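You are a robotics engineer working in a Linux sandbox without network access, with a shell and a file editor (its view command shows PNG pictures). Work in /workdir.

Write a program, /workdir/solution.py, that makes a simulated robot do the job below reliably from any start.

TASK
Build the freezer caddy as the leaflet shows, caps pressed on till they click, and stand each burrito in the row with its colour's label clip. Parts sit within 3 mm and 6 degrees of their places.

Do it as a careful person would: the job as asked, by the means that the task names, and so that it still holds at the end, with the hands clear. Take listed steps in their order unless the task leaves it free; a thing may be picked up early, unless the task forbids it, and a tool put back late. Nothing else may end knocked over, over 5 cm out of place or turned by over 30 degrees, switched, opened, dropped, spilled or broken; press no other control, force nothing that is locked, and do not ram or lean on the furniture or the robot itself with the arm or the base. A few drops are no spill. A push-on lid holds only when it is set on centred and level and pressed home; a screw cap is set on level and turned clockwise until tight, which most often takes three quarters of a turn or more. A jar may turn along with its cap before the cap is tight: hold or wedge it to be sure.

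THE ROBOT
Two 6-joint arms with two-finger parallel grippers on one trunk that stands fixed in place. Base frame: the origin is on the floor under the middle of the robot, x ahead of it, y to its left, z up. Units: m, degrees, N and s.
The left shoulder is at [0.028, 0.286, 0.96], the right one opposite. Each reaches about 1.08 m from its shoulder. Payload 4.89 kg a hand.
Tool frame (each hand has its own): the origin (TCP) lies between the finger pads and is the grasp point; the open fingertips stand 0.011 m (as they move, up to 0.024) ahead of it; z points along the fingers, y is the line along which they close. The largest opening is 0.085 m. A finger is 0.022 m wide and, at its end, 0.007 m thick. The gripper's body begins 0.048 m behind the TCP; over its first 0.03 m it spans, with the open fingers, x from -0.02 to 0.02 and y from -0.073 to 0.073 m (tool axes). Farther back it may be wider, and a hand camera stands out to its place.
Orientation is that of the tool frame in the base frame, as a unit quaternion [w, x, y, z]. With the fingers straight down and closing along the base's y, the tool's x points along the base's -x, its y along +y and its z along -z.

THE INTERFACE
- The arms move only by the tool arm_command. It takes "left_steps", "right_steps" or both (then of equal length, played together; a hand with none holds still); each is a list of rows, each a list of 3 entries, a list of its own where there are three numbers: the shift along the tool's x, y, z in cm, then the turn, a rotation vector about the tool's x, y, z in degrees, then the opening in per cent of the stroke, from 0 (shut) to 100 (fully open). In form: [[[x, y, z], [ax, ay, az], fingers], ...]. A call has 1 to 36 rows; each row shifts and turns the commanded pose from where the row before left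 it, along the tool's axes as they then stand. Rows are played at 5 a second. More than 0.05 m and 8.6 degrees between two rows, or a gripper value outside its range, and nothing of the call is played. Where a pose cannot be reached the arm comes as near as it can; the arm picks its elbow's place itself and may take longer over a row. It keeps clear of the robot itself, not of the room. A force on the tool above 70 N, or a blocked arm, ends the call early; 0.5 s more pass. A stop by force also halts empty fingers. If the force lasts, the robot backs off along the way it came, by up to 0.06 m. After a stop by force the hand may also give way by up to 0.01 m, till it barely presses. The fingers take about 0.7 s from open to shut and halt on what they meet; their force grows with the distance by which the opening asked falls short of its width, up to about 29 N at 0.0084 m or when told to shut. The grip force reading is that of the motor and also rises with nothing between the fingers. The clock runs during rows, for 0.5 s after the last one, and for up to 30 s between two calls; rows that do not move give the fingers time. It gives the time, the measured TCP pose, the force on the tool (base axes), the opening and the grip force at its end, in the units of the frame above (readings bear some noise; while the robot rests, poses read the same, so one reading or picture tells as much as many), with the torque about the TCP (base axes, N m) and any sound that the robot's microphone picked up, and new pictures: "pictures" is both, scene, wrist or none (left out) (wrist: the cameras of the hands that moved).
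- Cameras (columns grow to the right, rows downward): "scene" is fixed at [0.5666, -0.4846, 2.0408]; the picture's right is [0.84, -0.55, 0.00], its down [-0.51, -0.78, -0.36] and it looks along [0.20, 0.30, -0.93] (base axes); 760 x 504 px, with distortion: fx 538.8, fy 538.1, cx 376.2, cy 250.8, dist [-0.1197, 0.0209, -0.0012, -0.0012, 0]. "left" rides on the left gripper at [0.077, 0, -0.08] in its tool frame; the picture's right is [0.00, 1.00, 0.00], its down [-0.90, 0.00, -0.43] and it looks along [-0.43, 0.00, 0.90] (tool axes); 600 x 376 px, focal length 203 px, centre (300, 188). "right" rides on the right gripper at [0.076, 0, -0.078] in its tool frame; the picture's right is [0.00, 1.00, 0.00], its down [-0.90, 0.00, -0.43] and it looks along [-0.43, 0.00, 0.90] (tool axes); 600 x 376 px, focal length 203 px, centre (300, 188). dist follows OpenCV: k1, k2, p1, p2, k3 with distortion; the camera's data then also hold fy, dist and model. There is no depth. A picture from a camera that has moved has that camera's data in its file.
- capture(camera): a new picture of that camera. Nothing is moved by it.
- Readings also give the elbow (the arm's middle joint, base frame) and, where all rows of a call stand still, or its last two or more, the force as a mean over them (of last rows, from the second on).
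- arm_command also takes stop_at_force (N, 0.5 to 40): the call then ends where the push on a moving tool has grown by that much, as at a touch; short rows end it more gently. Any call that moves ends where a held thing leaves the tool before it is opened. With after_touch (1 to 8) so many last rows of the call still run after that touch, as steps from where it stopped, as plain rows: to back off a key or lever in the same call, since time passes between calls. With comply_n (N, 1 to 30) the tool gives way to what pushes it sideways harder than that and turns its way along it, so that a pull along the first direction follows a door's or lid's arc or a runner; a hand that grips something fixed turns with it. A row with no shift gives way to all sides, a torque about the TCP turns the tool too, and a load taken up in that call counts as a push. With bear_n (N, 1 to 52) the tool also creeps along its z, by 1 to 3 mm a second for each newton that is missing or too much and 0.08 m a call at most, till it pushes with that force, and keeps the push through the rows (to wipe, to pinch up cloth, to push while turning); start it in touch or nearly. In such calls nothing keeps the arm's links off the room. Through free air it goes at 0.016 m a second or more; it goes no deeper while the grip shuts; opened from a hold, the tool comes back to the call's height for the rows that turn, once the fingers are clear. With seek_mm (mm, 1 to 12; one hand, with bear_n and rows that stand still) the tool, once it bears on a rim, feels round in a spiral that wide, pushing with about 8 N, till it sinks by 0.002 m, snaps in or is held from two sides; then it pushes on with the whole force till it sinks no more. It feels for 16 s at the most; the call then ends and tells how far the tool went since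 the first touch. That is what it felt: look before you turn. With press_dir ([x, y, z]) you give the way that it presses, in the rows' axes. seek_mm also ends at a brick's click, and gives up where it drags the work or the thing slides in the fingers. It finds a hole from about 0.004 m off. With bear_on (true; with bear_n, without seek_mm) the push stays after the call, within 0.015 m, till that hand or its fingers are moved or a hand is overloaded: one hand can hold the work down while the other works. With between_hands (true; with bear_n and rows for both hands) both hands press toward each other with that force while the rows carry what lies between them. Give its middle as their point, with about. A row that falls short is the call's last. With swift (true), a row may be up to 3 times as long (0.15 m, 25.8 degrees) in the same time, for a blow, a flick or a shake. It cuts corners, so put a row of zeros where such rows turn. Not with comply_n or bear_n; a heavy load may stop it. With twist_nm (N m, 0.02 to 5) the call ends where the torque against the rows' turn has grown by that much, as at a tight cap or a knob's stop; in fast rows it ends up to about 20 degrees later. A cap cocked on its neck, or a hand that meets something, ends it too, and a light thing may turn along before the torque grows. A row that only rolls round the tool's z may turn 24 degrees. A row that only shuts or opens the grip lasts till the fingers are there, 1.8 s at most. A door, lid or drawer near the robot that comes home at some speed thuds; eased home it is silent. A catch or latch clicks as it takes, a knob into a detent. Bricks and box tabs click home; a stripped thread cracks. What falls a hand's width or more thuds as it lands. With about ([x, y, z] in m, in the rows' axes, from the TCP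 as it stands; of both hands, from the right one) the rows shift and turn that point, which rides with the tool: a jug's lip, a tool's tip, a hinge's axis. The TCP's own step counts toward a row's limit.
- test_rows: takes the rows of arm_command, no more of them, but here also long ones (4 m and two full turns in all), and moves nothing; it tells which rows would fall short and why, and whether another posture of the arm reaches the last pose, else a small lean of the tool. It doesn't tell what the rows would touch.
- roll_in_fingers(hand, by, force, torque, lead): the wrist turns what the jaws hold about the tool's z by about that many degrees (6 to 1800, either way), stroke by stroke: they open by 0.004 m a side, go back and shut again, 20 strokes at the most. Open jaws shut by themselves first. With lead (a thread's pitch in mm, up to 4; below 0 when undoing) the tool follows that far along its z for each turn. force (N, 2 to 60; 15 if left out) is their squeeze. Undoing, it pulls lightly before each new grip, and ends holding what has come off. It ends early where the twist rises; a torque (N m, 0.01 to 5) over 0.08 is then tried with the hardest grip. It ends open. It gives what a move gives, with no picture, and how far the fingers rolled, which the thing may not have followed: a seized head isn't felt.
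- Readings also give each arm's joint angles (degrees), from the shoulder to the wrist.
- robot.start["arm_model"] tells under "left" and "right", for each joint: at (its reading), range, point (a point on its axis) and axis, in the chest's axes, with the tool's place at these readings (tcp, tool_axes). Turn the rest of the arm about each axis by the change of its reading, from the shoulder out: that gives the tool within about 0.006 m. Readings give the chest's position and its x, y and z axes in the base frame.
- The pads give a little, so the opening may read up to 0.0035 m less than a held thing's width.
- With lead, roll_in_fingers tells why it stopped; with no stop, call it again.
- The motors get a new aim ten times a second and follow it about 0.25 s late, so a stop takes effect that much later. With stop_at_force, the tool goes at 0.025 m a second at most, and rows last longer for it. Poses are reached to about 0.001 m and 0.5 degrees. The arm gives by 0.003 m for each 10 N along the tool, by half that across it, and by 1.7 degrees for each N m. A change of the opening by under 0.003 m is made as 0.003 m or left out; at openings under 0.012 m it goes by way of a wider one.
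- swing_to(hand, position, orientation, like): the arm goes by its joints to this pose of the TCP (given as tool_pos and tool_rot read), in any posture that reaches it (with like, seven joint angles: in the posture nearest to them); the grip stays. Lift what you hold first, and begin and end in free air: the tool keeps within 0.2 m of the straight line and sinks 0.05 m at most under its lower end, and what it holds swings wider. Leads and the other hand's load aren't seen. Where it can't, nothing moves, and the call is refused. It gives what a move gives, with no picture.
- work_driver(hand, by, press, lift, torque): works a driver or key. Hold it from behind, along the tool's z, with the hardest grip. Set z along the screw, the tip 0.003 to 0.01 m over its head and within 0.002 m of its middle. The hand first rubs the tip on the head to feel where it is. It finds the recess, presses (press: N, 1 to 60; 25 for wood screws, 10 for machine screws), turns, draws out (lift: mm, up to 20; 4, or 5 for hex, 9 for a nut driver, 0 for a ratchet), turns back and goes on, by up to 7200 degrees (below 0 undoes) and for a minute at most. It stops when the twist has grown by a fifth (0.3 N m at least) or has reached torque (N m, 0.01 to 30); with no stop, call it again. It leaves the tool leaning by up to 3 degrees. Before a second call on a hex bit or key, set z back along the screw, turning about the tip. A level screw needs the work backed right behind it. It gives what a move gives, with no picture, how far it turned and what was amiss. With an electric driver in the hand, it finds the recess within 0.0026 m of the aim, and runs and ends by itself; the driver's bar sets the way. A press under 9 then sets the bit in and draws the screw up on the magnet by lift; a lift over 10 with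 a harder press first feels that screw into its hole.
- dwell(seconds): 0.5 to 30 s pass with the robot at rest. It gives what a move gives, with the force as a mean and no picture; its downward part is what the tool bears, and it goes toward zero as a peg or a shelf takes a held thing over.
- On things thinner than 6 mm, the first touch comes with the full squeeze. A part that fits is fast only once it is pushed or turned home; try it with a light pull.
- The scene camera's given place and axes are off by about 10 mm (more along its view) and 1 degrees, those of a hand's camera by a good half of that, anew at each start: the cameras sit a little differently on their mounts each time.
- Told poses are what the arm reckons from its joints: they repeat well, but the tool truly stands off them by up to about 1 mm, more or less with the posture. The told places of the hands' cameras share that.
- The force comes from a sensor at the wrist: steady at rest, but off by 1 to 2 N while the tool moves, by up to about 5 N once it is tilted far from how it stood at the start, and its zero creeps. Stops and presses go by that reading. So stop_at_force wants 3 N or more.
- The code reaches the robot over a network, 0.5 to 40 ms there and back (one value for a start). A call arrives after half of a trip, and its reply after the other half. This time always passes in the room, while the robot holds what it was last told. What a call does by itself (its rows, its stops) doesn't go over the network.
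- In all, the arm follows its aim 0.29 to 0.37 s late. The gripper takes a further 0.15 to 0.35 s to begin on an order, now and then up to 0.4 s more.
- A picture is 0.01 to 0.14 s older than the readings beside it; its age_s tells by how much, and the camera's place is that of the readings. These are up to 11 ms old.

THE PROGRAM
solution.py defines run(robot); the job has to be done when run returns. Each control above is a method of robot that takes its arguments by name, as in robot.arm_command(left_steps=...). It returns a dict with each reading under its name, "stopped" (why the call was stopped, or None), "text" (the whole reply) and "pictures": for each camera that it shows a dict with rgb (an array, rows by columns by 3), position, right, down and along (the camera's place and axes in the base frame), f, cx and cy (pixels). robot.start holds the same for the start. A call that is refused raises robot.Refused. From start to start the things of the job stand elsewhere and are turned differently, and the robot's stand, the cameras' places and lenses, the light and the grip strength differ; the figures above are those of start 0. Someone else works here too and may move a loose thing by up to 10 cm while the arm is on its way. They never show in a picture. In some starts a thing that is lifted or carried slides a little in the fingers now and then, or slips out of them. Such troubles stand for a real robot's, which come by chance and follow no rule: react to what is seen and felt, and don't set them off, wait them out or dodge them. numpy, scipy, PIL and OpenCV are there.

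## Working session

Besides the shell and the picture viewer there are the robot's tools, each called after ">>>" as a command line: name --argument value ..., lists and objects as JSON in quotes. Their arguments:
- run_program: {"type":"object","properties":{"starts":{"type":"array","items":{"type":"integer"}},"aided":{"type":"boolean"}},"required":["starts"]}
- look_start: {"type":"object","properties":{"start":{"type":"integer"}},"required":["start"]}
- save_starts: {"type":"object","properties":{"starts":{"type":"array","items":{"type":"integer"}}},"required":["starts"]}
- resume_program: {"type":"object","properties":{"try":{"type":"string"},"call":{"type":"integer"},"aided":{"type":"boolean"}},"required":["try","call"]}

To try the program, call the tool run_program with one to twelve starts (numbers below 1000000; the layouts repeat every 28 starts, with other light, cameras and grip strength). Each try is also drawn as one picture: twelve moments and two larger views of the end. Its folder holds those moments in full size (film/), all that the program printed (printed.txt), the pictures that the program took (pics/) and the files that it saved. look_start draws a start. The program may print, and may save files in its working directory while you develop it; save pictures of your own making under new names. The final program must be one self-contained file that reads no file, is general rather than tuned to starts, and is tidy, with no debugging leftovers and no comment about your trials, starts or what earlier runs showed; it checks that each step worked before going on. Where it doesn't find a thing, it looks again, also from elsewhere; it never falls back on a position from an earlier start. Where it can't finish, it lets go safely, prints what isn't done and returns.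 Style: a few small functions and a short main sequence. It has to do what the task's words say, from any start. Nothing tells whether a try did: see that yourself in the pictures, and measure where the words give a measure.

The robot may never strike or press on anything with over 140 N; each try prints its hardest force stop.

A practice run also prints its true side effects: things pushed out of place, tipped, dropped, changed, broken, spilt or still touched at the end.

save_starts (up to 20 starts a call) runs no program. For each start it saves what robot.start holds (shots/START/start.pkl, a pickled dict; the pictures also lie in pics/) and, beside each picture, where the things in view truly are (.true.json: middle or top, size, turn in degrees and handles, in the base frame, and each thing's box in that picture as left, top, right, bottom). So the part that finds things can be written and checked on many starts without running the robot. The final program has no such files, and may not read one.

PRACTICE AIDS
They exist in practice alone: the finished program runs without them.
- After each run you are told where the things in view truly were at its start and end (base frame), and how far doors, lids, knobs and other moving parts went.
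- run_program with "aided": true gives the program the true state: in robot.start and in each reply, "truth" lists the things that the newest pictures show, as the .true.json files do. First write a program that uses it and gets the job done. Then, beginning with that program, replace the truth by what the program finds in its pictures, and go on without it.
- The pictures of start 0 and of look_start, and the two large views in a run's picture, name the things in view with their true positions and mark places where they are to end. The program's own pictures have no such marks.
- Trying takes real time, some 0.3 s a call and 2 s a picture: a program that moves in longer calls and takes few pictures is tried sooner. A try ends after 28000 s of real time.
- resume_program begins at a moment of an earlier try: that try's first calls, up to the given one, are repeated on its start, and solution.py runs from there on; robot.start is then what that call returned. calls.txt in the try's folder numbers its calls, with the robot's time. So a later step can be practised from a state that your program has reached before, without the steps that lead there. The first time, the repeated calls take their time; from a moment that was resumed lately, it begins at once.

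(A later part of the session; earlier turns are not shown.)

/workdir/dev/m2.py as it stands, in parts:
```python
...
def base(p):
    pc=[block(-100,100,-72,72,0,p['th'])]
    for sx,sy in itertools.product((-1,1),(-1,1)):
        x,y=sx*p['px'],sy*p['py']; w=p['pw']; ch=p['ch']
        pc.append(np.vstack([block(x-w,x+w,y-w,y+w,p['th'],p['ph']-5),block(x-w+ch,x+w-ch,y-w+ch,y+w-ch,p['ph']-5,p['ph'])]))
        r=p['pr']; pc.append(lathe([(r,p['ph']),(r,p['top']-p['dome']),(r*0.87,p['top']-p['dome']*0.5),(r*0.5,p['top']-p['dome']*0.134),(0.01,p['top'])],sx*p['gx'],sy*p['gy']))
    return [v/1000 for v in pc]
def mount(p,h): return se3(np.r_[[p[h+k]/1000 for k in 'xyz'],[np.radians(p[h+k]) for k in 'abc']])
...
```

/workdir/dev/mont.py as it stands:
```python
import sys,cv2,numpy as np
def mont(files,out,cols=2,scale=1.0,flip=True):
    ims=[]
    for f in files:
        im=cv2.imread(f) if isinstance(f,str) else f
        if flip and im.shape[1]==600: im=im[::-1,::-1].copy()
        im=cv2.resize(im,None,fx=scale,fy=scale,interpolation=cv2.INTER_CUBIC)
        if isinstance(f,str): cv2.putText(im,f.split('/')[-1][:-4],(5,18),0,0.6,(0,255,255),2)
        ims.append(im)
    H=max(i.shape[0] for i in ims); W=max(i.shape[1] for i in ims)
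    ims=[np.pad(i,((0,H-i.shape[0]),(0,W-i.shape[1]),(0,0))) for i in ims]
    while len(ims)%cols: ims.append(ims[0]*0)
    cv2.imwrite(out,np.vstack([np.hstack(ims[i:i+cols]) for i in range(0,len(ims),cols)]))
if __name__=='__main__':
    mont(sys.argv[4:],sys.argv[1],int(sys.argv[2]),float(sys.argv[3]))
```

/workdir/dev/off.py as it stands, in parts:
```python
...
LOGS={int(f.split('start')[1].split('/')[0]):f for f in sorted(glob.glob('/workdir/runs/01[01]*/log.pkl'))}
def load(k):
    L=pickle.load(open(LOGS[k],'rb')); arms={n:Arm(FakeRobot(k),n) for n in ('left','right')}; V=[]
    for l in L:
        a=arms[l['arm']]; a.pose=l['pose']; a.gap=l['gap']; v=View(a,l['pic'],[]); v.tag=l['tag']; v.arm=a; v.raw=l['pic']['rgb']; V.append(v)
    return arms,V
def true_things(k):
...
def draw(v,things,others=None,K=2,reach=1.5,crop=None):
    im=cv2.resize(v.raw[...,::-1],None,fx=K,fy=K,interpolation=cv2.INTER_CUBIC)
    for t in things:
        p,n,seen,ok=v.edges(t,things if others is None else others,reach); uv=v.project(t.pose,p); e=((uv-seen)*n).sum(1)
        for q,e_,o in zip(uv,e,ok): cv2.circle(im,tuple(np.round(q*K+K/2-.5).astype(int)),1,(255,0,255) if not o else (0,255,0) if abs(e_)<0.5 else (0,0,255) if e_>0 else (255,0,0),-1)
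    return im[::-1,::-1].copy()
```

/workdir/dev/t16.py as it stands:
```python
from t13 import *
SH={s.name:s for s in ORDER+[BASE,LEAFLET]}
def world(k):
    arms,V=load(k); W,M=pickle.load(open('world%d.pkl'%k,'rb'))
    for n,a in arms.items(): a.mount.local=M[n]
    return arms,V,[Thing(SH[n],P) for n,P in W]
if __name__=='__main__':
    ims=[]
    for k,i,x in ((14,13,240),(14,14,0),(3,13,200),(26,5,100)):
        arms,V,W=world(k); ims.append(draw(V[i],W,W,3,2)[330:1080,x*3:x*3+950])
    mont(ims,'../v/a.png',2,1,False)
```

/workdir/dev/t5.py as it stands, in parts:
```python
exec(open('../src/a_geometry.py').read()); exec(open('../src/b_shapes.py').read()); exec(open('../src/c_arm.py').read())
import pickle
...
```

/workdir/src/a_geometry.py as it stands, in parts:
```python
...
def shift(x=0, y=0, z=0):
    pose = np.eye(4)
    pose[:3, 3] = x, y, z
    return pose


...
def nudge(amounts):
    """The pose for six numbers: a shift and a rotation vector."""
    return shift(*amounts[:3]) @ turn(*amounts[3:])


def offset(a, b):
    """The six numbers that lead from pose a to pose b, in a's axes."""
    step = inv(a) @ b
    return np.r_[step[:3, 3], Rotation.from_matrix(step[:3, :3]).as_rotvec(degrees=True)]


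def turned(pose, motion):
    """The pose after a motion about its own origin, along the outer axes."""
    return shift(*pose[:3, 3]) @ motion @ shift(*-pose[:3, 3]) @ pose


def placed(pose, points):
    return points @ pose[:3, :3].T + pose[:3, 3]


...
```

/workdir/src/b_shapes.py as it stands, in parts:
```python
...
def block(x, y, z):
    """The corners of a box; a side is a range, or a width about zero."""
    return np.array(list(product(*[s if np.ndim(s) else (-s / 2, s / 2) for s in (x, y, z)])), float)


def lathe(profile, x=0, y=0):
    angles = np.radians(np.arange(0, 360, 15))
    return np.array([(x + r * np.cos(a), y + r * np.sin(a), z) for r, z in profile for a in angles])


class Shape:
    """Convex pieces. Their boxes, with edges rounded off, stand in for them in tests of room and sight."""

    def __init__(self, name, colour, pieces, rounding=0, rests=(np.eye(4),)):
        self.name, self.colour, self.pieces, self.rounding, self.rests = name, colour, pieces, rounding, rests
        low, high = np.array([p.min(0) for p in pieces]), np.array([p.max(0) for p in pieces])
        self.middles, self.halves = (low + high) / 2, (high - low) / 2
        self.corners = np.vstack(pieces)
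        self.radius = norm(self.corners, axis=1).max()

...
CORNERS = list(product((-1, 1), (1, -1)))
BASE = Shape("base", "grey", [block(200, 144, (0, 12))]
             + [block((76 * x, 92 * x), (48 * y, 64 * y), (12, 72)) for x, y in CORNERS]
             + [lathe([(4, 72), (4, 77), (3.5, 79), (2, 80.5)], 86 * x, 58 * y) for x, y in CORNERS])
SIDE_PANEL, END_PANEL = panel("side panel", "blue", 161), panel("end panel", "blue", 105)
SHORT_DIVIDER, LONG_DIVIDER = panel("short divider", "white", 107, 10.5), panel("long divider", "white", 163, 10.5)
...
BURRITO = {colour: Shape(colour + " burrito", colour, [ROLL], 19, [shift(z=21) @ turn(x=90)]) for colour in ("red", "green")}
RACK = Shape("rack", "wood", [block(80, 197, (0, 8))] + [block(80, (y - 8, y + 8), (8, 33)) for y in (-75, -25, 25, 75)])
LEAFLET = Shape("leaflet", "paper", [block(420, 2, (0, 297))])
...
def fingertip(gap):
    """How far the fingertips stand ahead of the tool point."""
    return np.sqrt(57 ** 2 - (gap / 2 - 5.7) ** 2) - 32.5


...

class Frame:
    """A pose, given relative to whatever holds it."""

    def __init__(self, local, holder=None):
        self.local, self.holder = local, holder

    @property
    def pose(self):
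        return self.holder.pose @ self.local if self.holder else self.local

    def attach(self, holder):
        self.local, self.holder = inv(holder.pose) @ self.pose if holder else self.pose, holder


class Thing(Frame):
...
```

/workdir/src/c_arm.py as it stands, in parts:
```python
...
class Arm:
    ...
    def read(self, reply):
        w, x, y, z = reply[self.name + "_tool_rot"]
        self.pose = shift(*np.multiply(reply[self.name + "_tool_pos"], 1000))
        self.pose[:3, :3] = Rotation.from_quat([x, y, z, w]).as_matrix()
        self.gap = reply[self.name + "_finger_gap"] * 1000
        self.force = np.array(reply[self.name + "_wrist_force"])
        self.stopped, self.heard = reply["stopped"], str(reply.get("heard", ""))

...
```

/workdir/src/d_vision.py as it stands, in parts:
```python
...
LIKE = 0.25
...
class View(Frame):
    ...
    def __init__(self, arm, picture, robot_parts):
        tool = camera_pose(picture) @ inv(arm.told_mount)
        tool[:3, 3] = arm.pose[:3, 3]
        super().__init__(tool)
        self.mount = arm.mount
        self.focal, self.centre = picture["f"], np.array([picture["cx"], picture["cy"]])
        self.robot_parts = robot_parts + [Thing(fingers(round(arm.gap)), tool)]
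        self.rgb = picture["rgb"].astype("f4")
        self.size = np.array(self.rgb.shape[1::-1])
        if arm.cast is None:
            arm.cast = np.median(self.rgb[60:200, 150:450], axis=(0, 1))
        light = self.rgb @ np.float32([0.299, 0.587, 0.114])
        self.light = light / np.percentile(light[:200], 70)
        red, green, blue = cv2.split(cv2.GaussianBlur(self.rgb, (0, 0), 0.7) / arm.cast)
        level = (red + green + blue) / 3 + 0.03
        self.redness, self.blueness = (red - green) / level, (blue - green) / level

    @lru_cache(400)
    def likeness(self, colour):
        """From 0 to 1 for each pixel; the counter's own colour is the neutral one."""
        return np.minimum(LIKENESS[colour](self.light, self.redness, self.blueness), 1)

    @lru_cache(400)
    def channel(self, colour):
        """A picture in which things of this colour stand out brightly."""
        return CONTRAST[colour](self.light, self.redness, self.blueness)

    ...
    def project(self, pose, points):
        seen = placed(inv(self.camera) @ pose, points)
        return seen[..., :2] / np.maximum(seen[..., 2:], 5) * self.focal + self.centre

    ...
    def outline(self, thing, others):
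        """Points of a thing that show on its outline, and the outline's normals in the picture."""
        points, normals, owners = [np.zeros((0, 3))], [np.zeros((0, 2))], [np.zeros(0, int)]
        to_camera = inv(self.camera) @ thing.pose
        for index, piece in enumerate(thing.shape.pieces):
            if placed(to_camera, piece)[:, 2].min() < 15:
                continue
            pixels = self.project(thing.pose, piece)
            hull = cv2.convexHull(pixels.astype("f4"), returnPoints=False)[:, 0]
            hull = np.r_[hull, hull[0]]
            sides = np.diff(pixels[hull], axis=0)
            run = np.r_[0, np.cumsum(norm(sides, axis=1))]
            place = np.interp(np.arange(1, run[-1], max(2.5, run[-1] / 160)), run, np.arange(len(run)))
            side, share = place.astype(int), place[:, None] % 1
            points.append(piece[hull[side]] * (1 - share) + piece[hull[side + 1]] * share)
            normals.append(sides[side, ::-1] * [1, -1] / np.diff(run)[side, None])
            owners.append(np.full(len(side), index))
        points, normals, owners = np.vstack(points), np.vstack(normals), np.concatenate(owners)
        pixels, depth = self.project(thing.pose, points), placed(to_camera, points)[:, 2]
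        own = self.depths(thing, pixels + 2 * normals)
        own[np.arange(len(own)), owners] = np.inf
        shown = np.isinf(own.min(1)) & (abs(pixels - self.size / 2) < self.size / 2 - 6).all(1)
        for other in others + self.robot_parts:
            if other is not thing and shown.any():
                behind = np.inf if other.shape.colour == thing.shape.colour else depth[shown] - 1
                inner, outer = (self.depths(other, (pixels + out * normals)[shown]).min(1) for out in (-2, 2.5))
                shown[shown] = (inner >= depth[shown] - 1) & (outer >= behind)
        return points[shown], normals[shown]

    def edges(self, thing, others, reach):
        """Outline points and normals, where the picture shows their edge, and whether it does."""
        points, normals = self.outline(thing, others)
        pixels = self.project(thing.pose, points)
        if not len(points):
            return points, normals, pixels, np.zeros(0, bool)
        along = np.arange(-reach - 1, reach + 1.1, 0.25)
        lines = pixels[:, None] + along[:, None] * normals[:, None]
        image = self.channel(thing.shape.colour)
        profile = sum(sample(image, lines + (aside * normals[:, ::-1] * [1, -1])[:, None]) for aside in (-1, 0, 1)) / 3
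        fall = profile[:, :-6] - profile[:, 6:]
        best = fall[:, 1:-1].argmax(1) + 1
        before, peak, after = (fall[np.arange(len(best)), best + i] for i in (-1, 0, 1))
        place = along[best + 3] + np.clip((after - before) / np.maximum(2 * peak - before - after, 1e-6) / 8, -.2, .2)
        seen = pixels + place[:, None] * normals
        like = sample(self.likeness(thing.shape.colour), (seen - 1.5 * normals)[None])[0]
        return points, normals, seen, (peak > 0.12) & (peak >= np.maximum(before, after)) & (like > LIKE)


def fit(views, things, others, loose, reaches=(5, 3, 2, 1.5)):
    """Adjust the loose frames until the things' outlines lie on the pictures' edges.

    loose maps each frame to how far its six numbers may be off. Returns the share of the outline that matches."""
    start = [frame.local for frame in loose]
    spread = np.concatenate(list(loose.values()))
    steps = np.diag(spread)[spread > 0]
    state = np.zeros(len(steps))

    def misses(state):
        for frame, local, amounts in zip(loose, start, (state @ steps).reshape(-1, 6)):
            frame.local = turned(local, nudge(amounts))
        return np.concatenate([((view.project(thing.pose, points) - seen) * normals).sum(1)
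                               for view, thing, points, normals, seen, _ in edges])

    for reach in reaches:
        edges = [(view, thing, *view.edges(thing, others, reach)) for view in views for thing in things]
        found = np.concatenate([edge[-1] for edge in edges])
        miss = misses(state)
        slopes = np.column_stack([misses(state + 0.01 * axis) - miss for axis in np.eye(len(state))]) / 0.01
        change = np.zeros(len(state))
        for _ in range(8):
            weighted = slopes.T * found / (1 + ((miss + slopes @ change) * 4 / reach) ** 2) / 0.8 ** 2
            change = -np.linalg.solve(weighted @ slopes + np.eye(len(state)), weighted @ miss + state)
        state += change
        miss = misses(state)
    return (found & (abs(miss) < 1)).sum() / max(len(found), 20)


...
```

View /workdir/v/a.png

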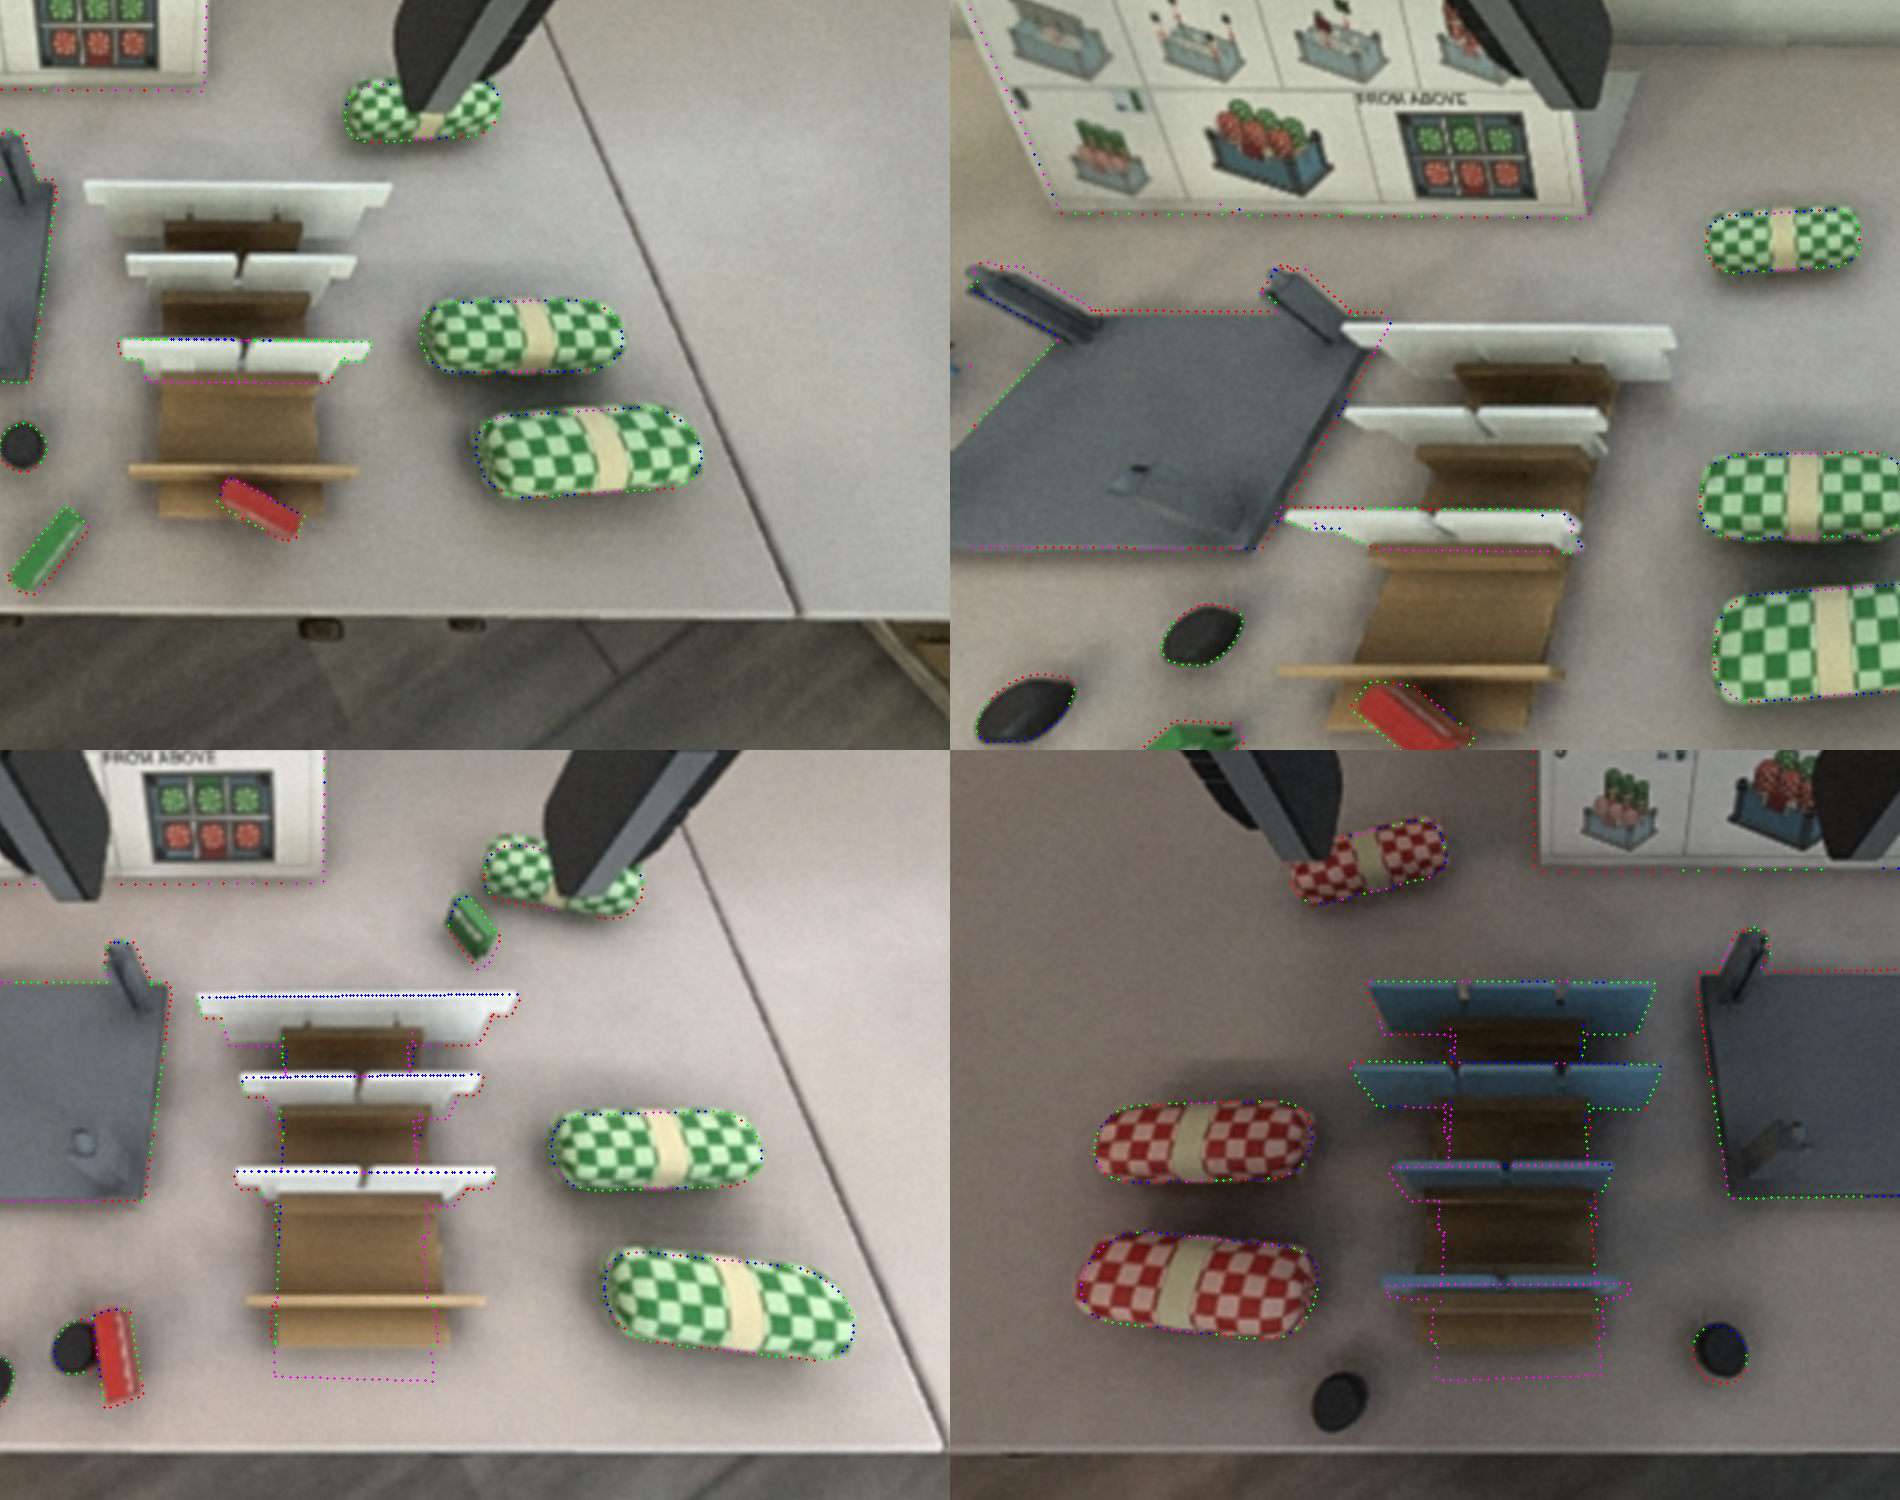

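```bash
cd /workdir/dev && cat > t17.py <<'E'
from t16 import *
ims=[]
for k,i in ((11,6),(22,14)):
    arms,V,W=world(k); v=V[i]; K=5
    im=cv2.resize(v.raw[...,::-1],None,fx=K,fy=K,interpolation=cv2.INTER_CUBIC); im=np.clip((im/255.)**.6*255,0,255).astype('u1')
    f=v.robot_parts[-1]
    for p in f.shape.pieces[1:]:
        uv=v.project(f.pose,p)*K+K/2-.5
        for a in range(8):
            for b in (1,2,4):
                if not a&b: cv2.line(im,tuple(uv[a].round().astype(int)),tuple(uv[a|b].round().astype(int)),(0,255,0),1)
    ims.append(im[::-1,::-1][100:900,550:2450].copy()); print(offset(v.arm.told_mount,v.mount.local),fingertip(85),v.arm.gap)
mont(ims,'../v/a.png',1,1,False)
E
python3 t17.py
```

```text
[ 5.36 -0.26  7.24 -0.37  0.18  0.45] 11.02884101374628 85.1
[ 7.3  -0.25  2.99 -0.5  -0.09 -0.39] 11.02884101374628 85.1
```

View /workdir/v/a.png

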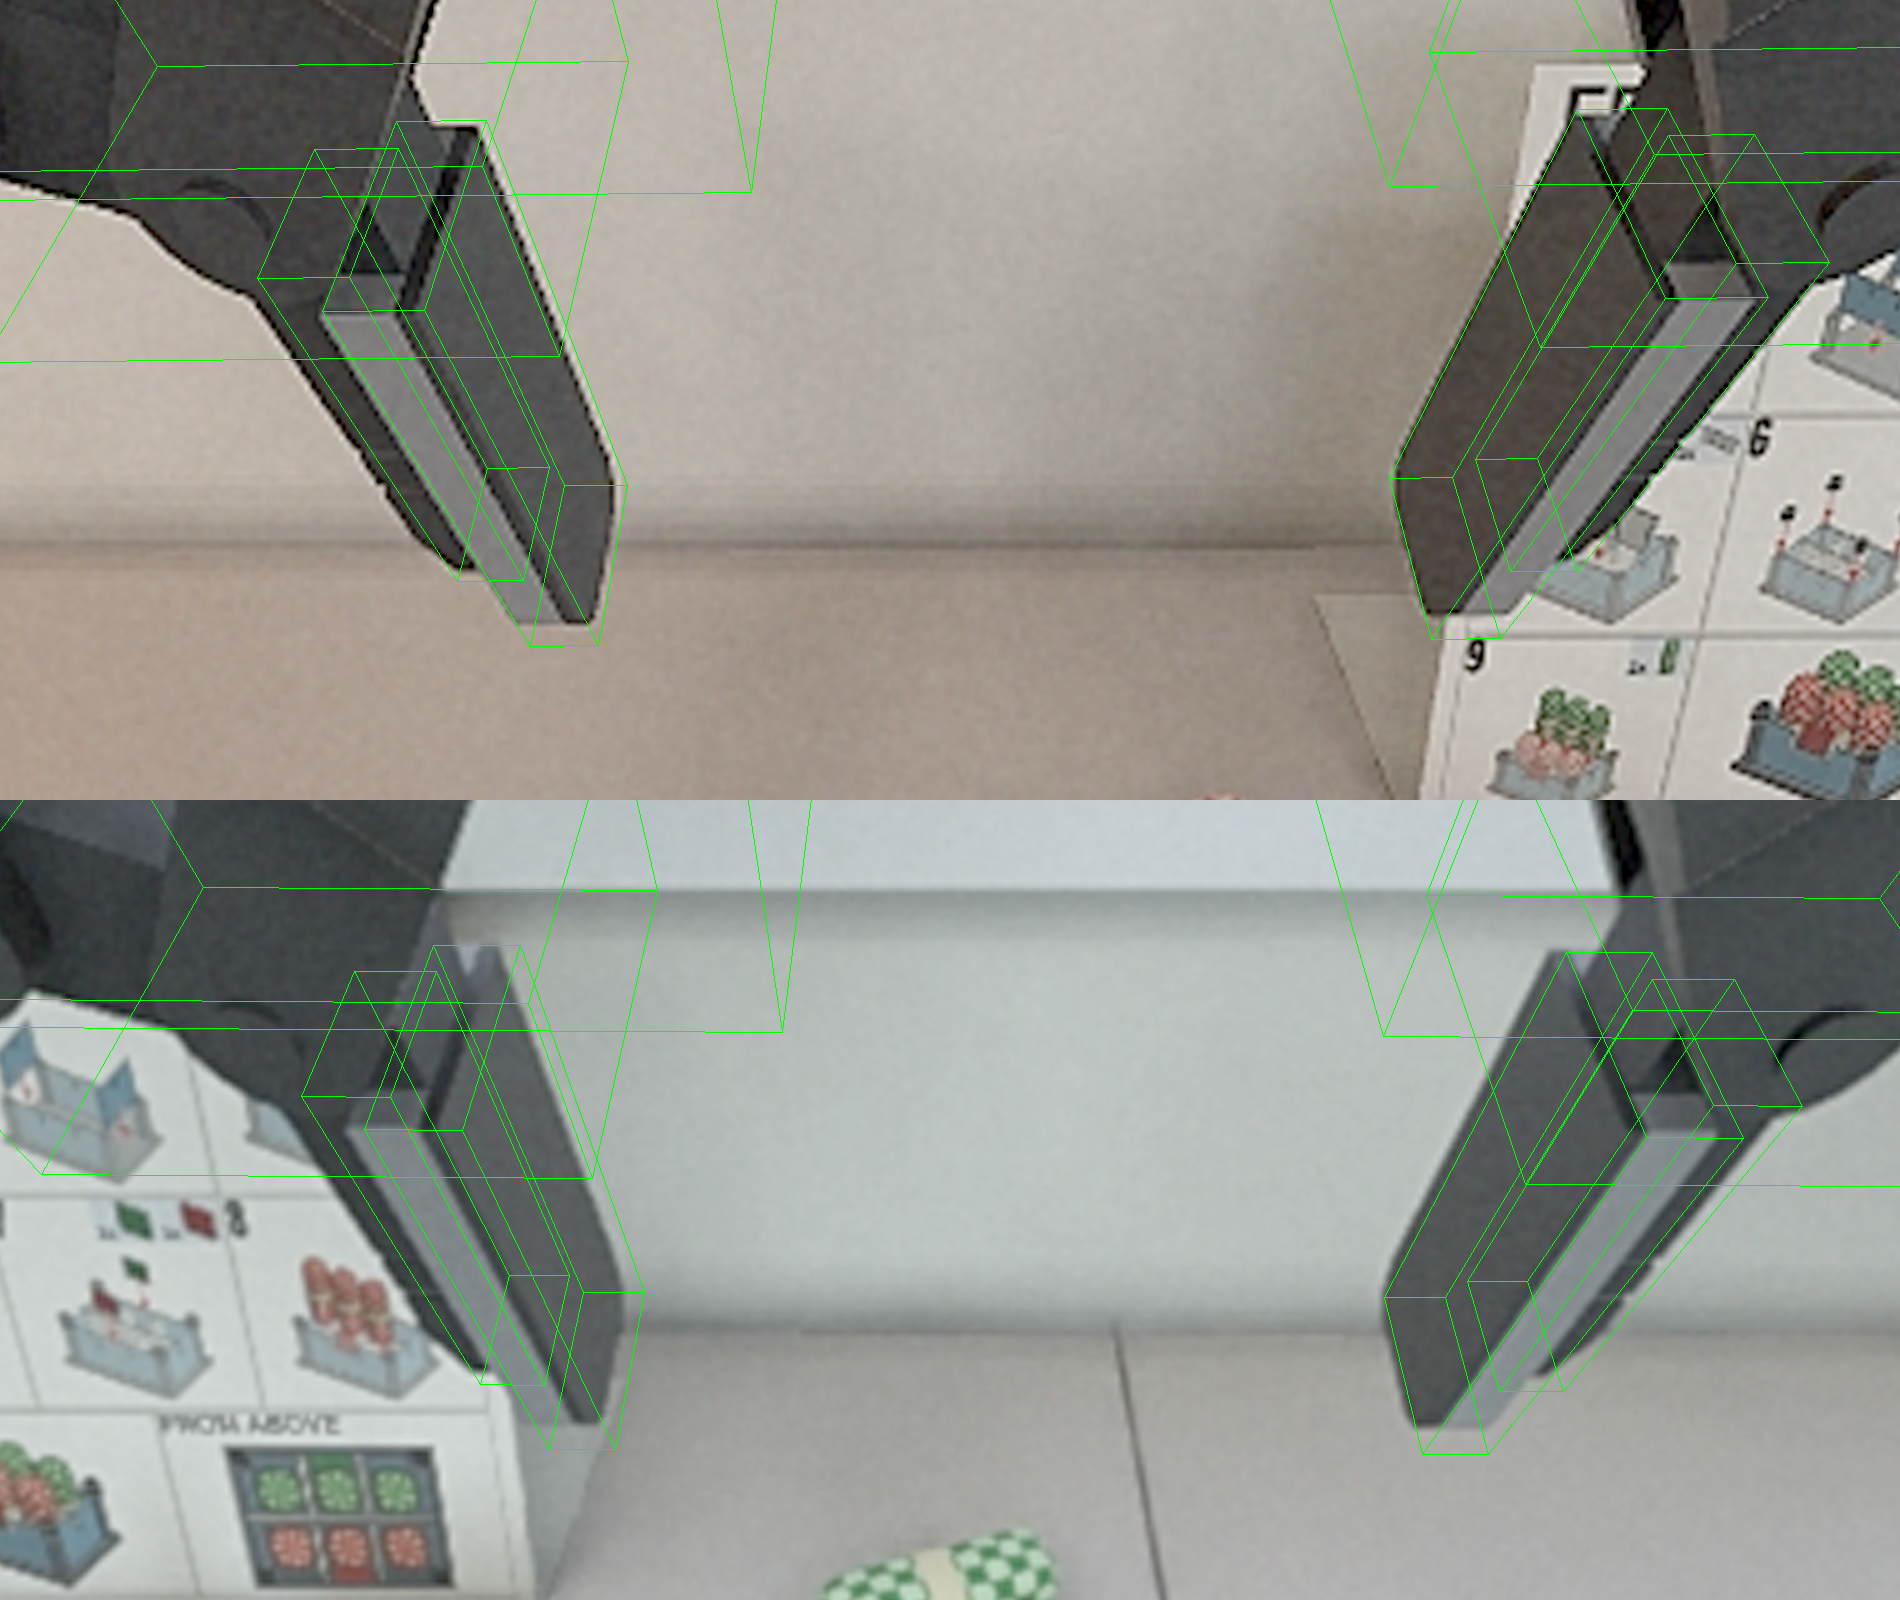

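```bash
cd /workdir && python3 - <<'E'
s=open('src/b_shapes.py').read()
a=s.index('@lru_cache\ndef fingers'); b=s.index('class Frame')
s=s[:a]+'''PAD = [(11, -38), (11, -4.5), (9.7, -1.3), (6.5, 0)]  # half of a finger's outline, back from its tip


@lru_cache
def fingers(gap):
    half, tip = gap / 2, fingertip(gap)
    pads = [np.array([(side * x, s * y, tip + z) for x, z in PAD for side in (-1, 1) for y in (half, half + 7)])
            for s in (-1, 1)]
    links = [block(40, max(gap + 62, 124), (-80, tip - 66))]
    for s in (-1, 1):
        links += [block(15, (s * (half + 6), s * (half + 12.5)), (tip - 38, tip - 4)),
                  block(34, (s * half * 0.75, s * (half + 27)), (tip - 51, tip - 39)),
                  block(39, (s * half * 0.4, s * (half + 36)), (tip - 66, tip - 51))]
    return Shape("fingers", "black", pads, rough=links)


'''+s[b:]
s=s.replace('''rounding=0, rests=(np.eye(4),)):
        self.name, self.colour, self.pieces, self.rounding, self.rests = name, colour, pieces, rounding, rests
''','''rounding=0, rests=(np.eye(4),), rough=()):
        self.name, self.colour, self.rounding, self.rests = name, colour, rounding, rests
        self.exact, self.pieces = pieces, [*pieces, *rough]
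        pieces = self.pieces
''')
open('src/b_shapes.py','w').write(s)
s=open('src/d_vision.py').read()
s=s.replace("for index, piece in enumerate(thing.shape.pieces):\n            if placed(to_camera","for index, piece in enumerate(thing.shape.exact):\n            if placed(to_camera")
s=s.replace("def fit(views, things, others","def fit(sights, others").replace("for view in views for thing in things]","for view, thing in sights]")
s=s.replace("    for reach in reaches:\n        edges","    sights = list(sights)\n    for reach in reaches:\n        edges")
s=s.replace(" & (like > LIKE)"," & (like > LIKE)")
open('src/d_vision.py','w').write(s)
E
cd dev && cat > t18.py <<'E'
from off import *
D={k:load(k) for k in LOGS}
def mk(p):
    f=fingers(85); half=42.5+p[0]; tip=fingertip(85)+p[1]; r=4.5+p[2]; w=11+p[3]
    P=[(w,-38),(w,-r),(w-.29*r,-.29*r),(w-r,0)]
    return Shape('fingers','black',[np.array([(side*x+p[4],s*y+p[5],tip+z) for x,z in P for side in (-1,1) for y in (half,half+7)]) for s in(-1,1)],rough=f.pieces[2:])
def run(p,use=True):
    R=[]; sh=mk(p)
    for k in LOGS:
        arms,V=D[k]; TT=true_things(k); base=[t for t in TT if t.shape is BASE][0]; B0=base.local
        for v in V: v.robot_parts[-1].shape=sh
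        for n,a in arms.items():
            a.mount.local=a.told_mount; base.local=B0; vs=[v for v in V if v.arm is a and v.tag in('cal','first')]
            L={base:[10,10,2,0,0,4],a.mount:[6,6,10,1,1,1]}
            q=fit(product(vs,[base]),[],L,(14,14,12,8,5,3)); M0=a.mount.local
            if use: q=fit([(v,t) for v in vs for t in (base,v.robot_parts[-1])],[],L,(5,3,2,1.5,1.5))
            else: q=fit(product(vs,[base]),[],L,(2,1.5,1.5))
            q2=fit(product(vs,[base]),[],{base:[1e-3,0,0,0,0,0]},(1.5,))
            pts=np.array([[0,42.5,11],[0,-42.5,11.]]); 
            f=Frame(np.eye(4)); q3=0
            R.append(np.r_[q,q2,offset(B0,base.local)[[0,1,2,5]],a.mount.local[:3,3]-M0[:3,3],offset(a.told_mount,a.mount.local)])
    R=np.array(R); print(p); print(R.mean(0)); print(R.std(0)); print('L-R',(R[::2,2:6]-R[1::2,2:6]).mean(0),(R[::2,2:6]-R[1::2,2:6]).std(0)); return R
if __name__=='__main__':
    run(np.zeros(6),False); run(np.zeros(6)); 
    ims=[]
    for k,i in ((11,6),(22,14)):
        v=D[k][1][i]; ims.append(draw(v,[v.robot_parts[-1]],[],5)[300:800,750:2250])
    mont(ims,'../v/a.png',1,1,False)
E
OMP_NUM_THREADS=1 python3 t18.py
```

```text
[0. 0. 0. 0. 0. 0.]
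[ 0.69  0.69 -0.32  0.59 -0.3  -0.08  0.1  -0.15  0.06  0.82  0.77 -1.5  -0.09  0.08 -0.11]
[0.05 0.05 0.79 0.46 1.83 0.31 0.41 0.32 0.49 3.53 3.53 7.88 0.39 0.3  0.32]
L-R [ 0.09 -0.09 -2.89 -0.35] [0.87 0.6  1.53 0.38]
[0. 0. 0. 0. 0. 0.]
[ 0.72  0.68 -0.21  0.43 -2.02 -0.12 -0.98 -0.59  1.45  0.38  1.15  0.22  0.22  0.11 -0.03]
[0.04 0.05 0.7  0.46 0.75 0.25 0.95 0.68 1.3  3.15 3.31 6.97 0.37 0.31 0.29]
L-R [ 0.06 -0.14 -0.98 -0.19] [0.75 0.59 0.96 0.16]
```

View /workdir/v/a.png

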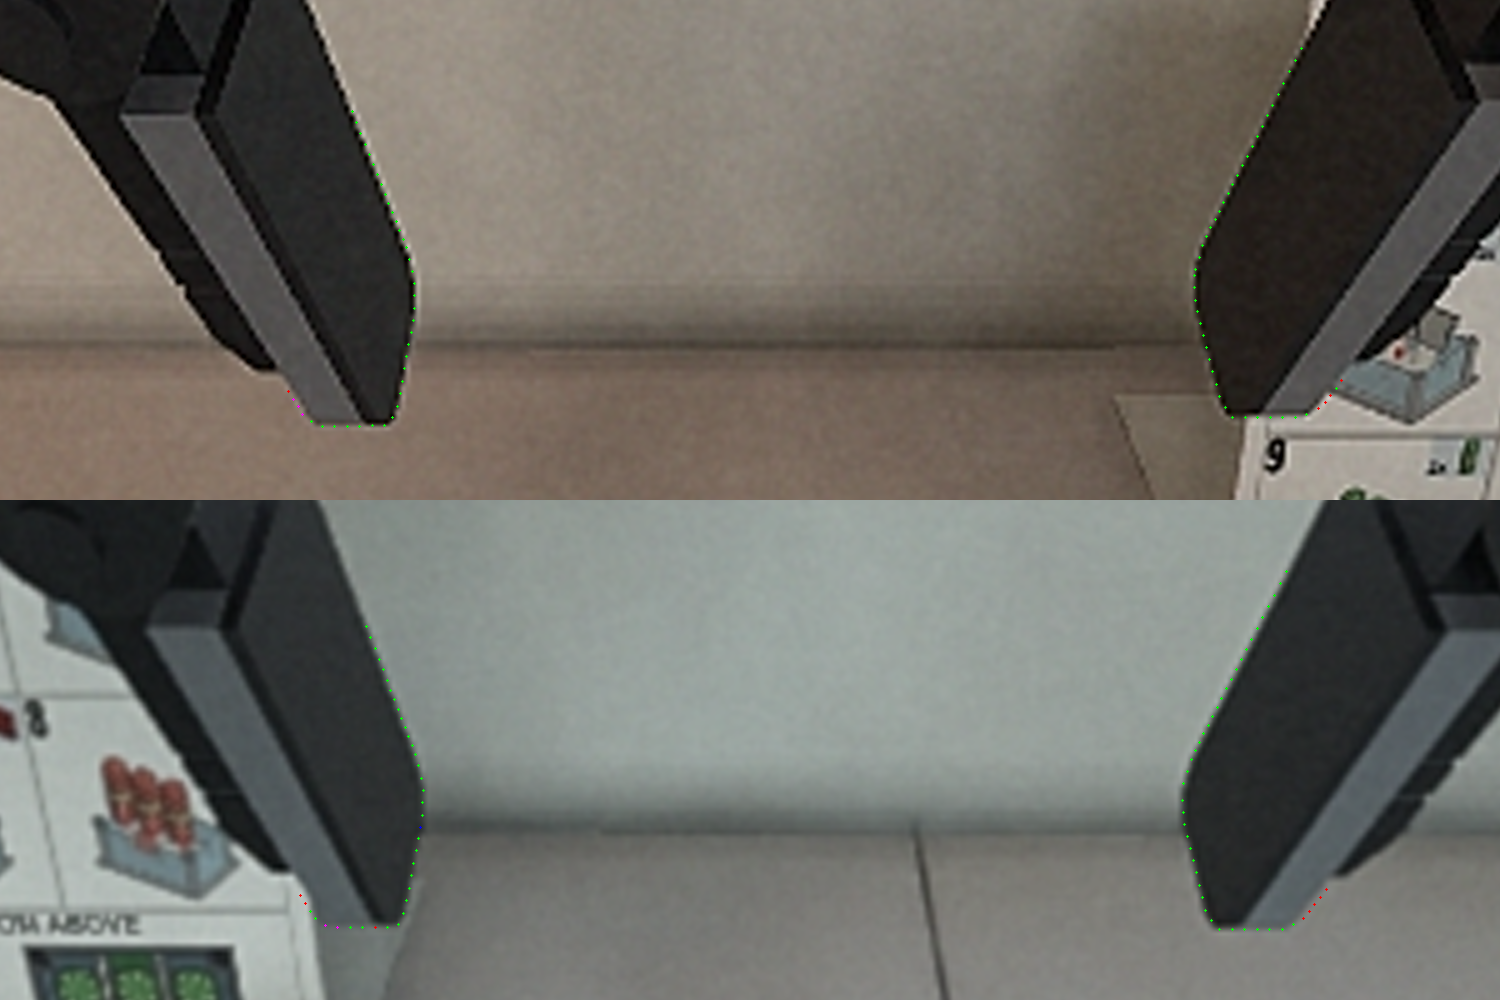

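```bash
cd /workdir/dev && cat > t19.py <<'E'
from t18 import *
def mkb(p):
    L,W,H,x0,x1,y0,y1,h,ph=p
    return Shape("base","grey",[block(L,W,(0,H))]+[block((x0*x,x1*x),(y0*y,y1*y),(H,h)) for x,y in CORNERS]+[lathe([(4,72+ph),(4,77+ph),(3.5,79+ph),(2,80.5+ph)],86*x,58*y) for x,y in CORNERS])
p=np.r_[200,144,12,76,92,48,64,72,0,np.zeros(6)]; n=15
for it in range(2):
    N=np.zeros((n,n)); g=np.zeros(n); R=[]; sb=mkb(p[:9]); sf=mk(p[9:]); res=[]
    SB=[mkb((p+.05*e)[:9]) for e in np.eye(n)]; SF=[mk((p+.05*e)[9:]) for e in np.eye(n)]
    for k in LOGS:
        arms,V=D[k]; TT=true_things(k); base=[t for t in TT if t.shape is BASE][0]; B0=base.local; base.shape=sb
        for v in V: v.robot_parts[-1].shape=sf
        for _,a in arms.items():
            a.mount.local=a.told_mount; base.local=B0; vs=[v for v in V if v.arm is a and v.tag in('cal','first')]
            L={base:[10,10,2,0,0,4],a.mount:[6,6,10,1,1,1]}; S=[(v,t) for v in vs for t in (base,v.robot_parts[-1])]
            fit(product(vs,[base]),[],L,(14,14,12,8,5,3)); q=fit(S,TT,L,(5,3,2,1.5,1.5))
            R.append(np.r_[q,offset(B0,base.local)[[0,1,2,5]],offset(a.told_mount,a.mount.local)])
            B1,M1=base.local,a.mount.local; E=[]
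            for v,t in S:
                pts,nr,seen,ok=v.edges(t,TT,1.5); ok&=(pts[:,2]>8) if t is base else (abs(pts[:,1])<48.5)
                pts,nr,seen=pts[ok],nr[ok],seen[ok]; C=t.shape.exact; Wt=[]
                allc=np.vstack(C); ids=np.concatenate([[i]*len(c) for i,c in enumerate(C)]); I,J=np.nonzero(np.triu(ids[:,None]==ids,1)); d=allc[J]-allc[I]
                M=np.zeros((len(pts),len(allc)))
                for r,q_ in enumerate(pts):
                    s=np.clip(((q_-allc[I])*d).sum(1)/(d*d).sum(1),0,1); b=norm(allc[I]+s[:,None]*d-q_,axis=1).argmin(); M[r,I[b]]=1-s[b]; M[r,J[b]]=s[b]
                E.append((v,t,M,nr,seen))
            def miss(x,b=sb,f=sf):
                base.local=turned(B1,nudge(np.r_[x[:3],0,0,x[3]])); a.mount.local=turned(M1,nudge(x[4:]))
                return np.concatenate([((v.project(t.pose,M@np.vstack((b if t is base else f).exact))-seen)*nr).sum(1) for v,t,M,nr,seen in E])
            z=np.zeros(10); r=miss(z); J=np.column_stack([(miss(z,SB[i],SF[i])-r)/.05 for i in range(n)]+[(miss(.01*e)-r)/.01 for e in np.eye(10)]); miss(z); w=1/(1+(r/.4)**2)/.5**2
            H=J.T*w@J; b=J.T*w@r; H[n:,n:]+=np.diag(1/np.array([3,3,.7,2,8,8,10,1,1,1])**2); b[n+2]+=offset(B0,B1)[2]/.7**2
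            K=H[:n,n:]@inv(H[n:,n:]); N+=H[:n,:n]-K@H[n:,:n]; g+=b[:n]-K@b[n:]; res.append(np.median(abs(r)))
    N+=np.diag([.1]*12+[100,100,100]); d=-np.linalg.solve(N,g); R=np.array(R)
    print('p',p+d,'\nsd',np.sqrt(np.diag(inv(N))),'res',np.mean(res)); print(R.mean(0));print(R.std(0)); print('L-R',(R[::2,1:5]-R[1::2,1:5]).mean(0),(R[::2,1:5]-R[1::2,1:5]).std(0))
    p=p+d
E
OMP_NUM_THREADS=1 python3 t19.py
```

```text
p [199.6  143.54  10.88  76.15  91.86  48.27  63.77  70.74  -0.46   0.28   0.34  -0.17  -0.19  -0.07   0.15] 
sd [0.08 0.08 0.16 0.03 0.03 0.03 0.03 0.17 0.18 0.06 0.17 0.07 0.03 0.1  0.03] res 0.2205201143144862
[ 0.72 -0.21  0.43 -2.02 -0.12  0.38  1.15  0.22  0.22  0.11 -0.03]
[0.04 0.7  0.46 0.75 0.25 3.15 3.31 6.97 0.37 0.31 0.29]
L-R [ 0.06 -0.14 -0.98 -0.19] [0.75 0.59 0.96 0.16]
p [199.48 143.44  11.1   76.2   91.82  48.36  63.69  70.97   0.2    0.38   0.52  -0.27  -0.25  -0.12   0.22] 
sd [0.07 0.07 0.16 0.03 0.03 0.03 0.03 0.17 0.17 0.06 0.16 0.07 0.03 0.1  0.03] res 0.16614961052652671
[ 0.76 -0.28  0.36  0.07 -0.12  0.52  0.38 -0.22 -0.01  0.11 -0.05]
[0.04 0.72 0.44 0.74 0.23 3.18 3.34 7.02 0.36 0.3  0.28]
L-R [ 0.27 -0.11 -0.99 -0.19] [0.73 0.53 0.91 0.11]
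```

```bash
cd /workdir && python3 - <<'E'
s=open('src/b_shapes.py').read()
s=s.replace("block(200, 144, (0, 12))","block(199.6, 143.6, (0, 12))").replace("block((76 * x, 92 * x), (48 * y, 64 * y), (12, 72))","block((76.2 * x, 91.8 * x), (48.3 * y, 63.7 * y), (12, 72))")
s=s.replace("half, tip = gap / 2, fingertip(gap)\n    pads","half, tip = gap / 2 + 0.3, fingertip(gap)\n    pads").replace("for y in (half, half + 7)","for y in (half, half + 6.4)")
s=s.replace("PAD = [(11, -38), (11, -4.5), (9.7, -1.3), (6.5, 0)]","PAD = [(10.8, -38), (10.8, -4), (9.5, -0.9), (6.5, 0.4)]")
s=s.replace("[block(80, 197, (0, 8))] + [block(80, (y - 8, y + 8), (8, 33))","[block(84, 180, (0, 8))] + [block(84, (y - 8, y + 8), (8, 33))")
open('src/b_shapes.py','w').write(s)
s=open('src/d_vision.py').read()
s=s.replace('np.array([picture["cx"], picture["cy"]])','np.array([picture["cx"], picture["cy"]]) - 0.5')
open('src/d_vision.py','w').write(s)
E
cd dev && cat >> off.py <<'E'
def wire(v,things,K=3,gamma=.7):
    im=cv2.resize(v.raw[...,::-1],None,fx=K,fy=K,interpolation=cv2.INTER_CUBIC); im=np.clip((im/255.)**gamma*255,0,255).astype('u1')
    for f in things:
        for p in f.shape.pieces:
            uv=(v.project(f.pose,p)*K+K/2-.5).round().astype('i4')
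            if len(p)!=8: cv2.polylines(im,[cv2.convexHull(uv)],True,(0,255,0),1); continue
            for a in range(8):
                for b in (1,2,4):
                    if not a&b: cv2.line(im,tuple(map(int,uv[a])),tuple(map(int,uv[a|b])),(0,255,0),1)
    return im
def around(im,v,pose,K,w,h):
    c=(v.project(pose,np.zeros(3))*K).astype(int); im=np.pad(im,((h,h),(w,w),(0,0))); x,y=np.clip(c[0],0,600*K)+w-w//2,np.clip(c[1],0,376*K)+h-h//2
    return im[y:y+h,x:x+w][::-1,::-1].copy()
def calib(arms,V,base):
    for a in arms.values():
        vs=[v for v in V if v.arm is a and v.tag in('cal','first')]; L={base:[10,10,2,0,0,4],a.mount:[6,6,10,1,1,1]}
        fit(product(vs,[base]),[],L,(14,14,12,8,5,3)); q=fit([(v,t) for v in vs for t in (base,v.robot_parts[-1])],[],L,(5,3,2,1.5,1.5))
    return q
E
cat > t20.py <<'E'
from off import *
arms,V=load(11); TT=true_things(11); base=[t for t in TT if t.shape is BASE][0]; calib(arms,V,base)
sp=max([t for t in TT if t.shape is SIDE_PANEL],key=lambda t:t.pose[0,3]); ld=[t for t in TT if t.shape is LONG_DIVIDER][0]
R=[Thing(RACK,t.pose@shift(0,-75,-38)) for t in (sp,ld)]; ims=[]
for i,r in ((5,0),(12,0),(3,0),(13,1),(4,1),(2,1)):
    K=4 if i in (5,13) else 6; ims.append(around(wire(V[i],[R[r]],K),V[i],R[r].pose@shift(z=20),K,640,700))
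mont(ims,'../v/a.png',3,1,False)
E
python3 t20.py
```

```text
(no output)
```

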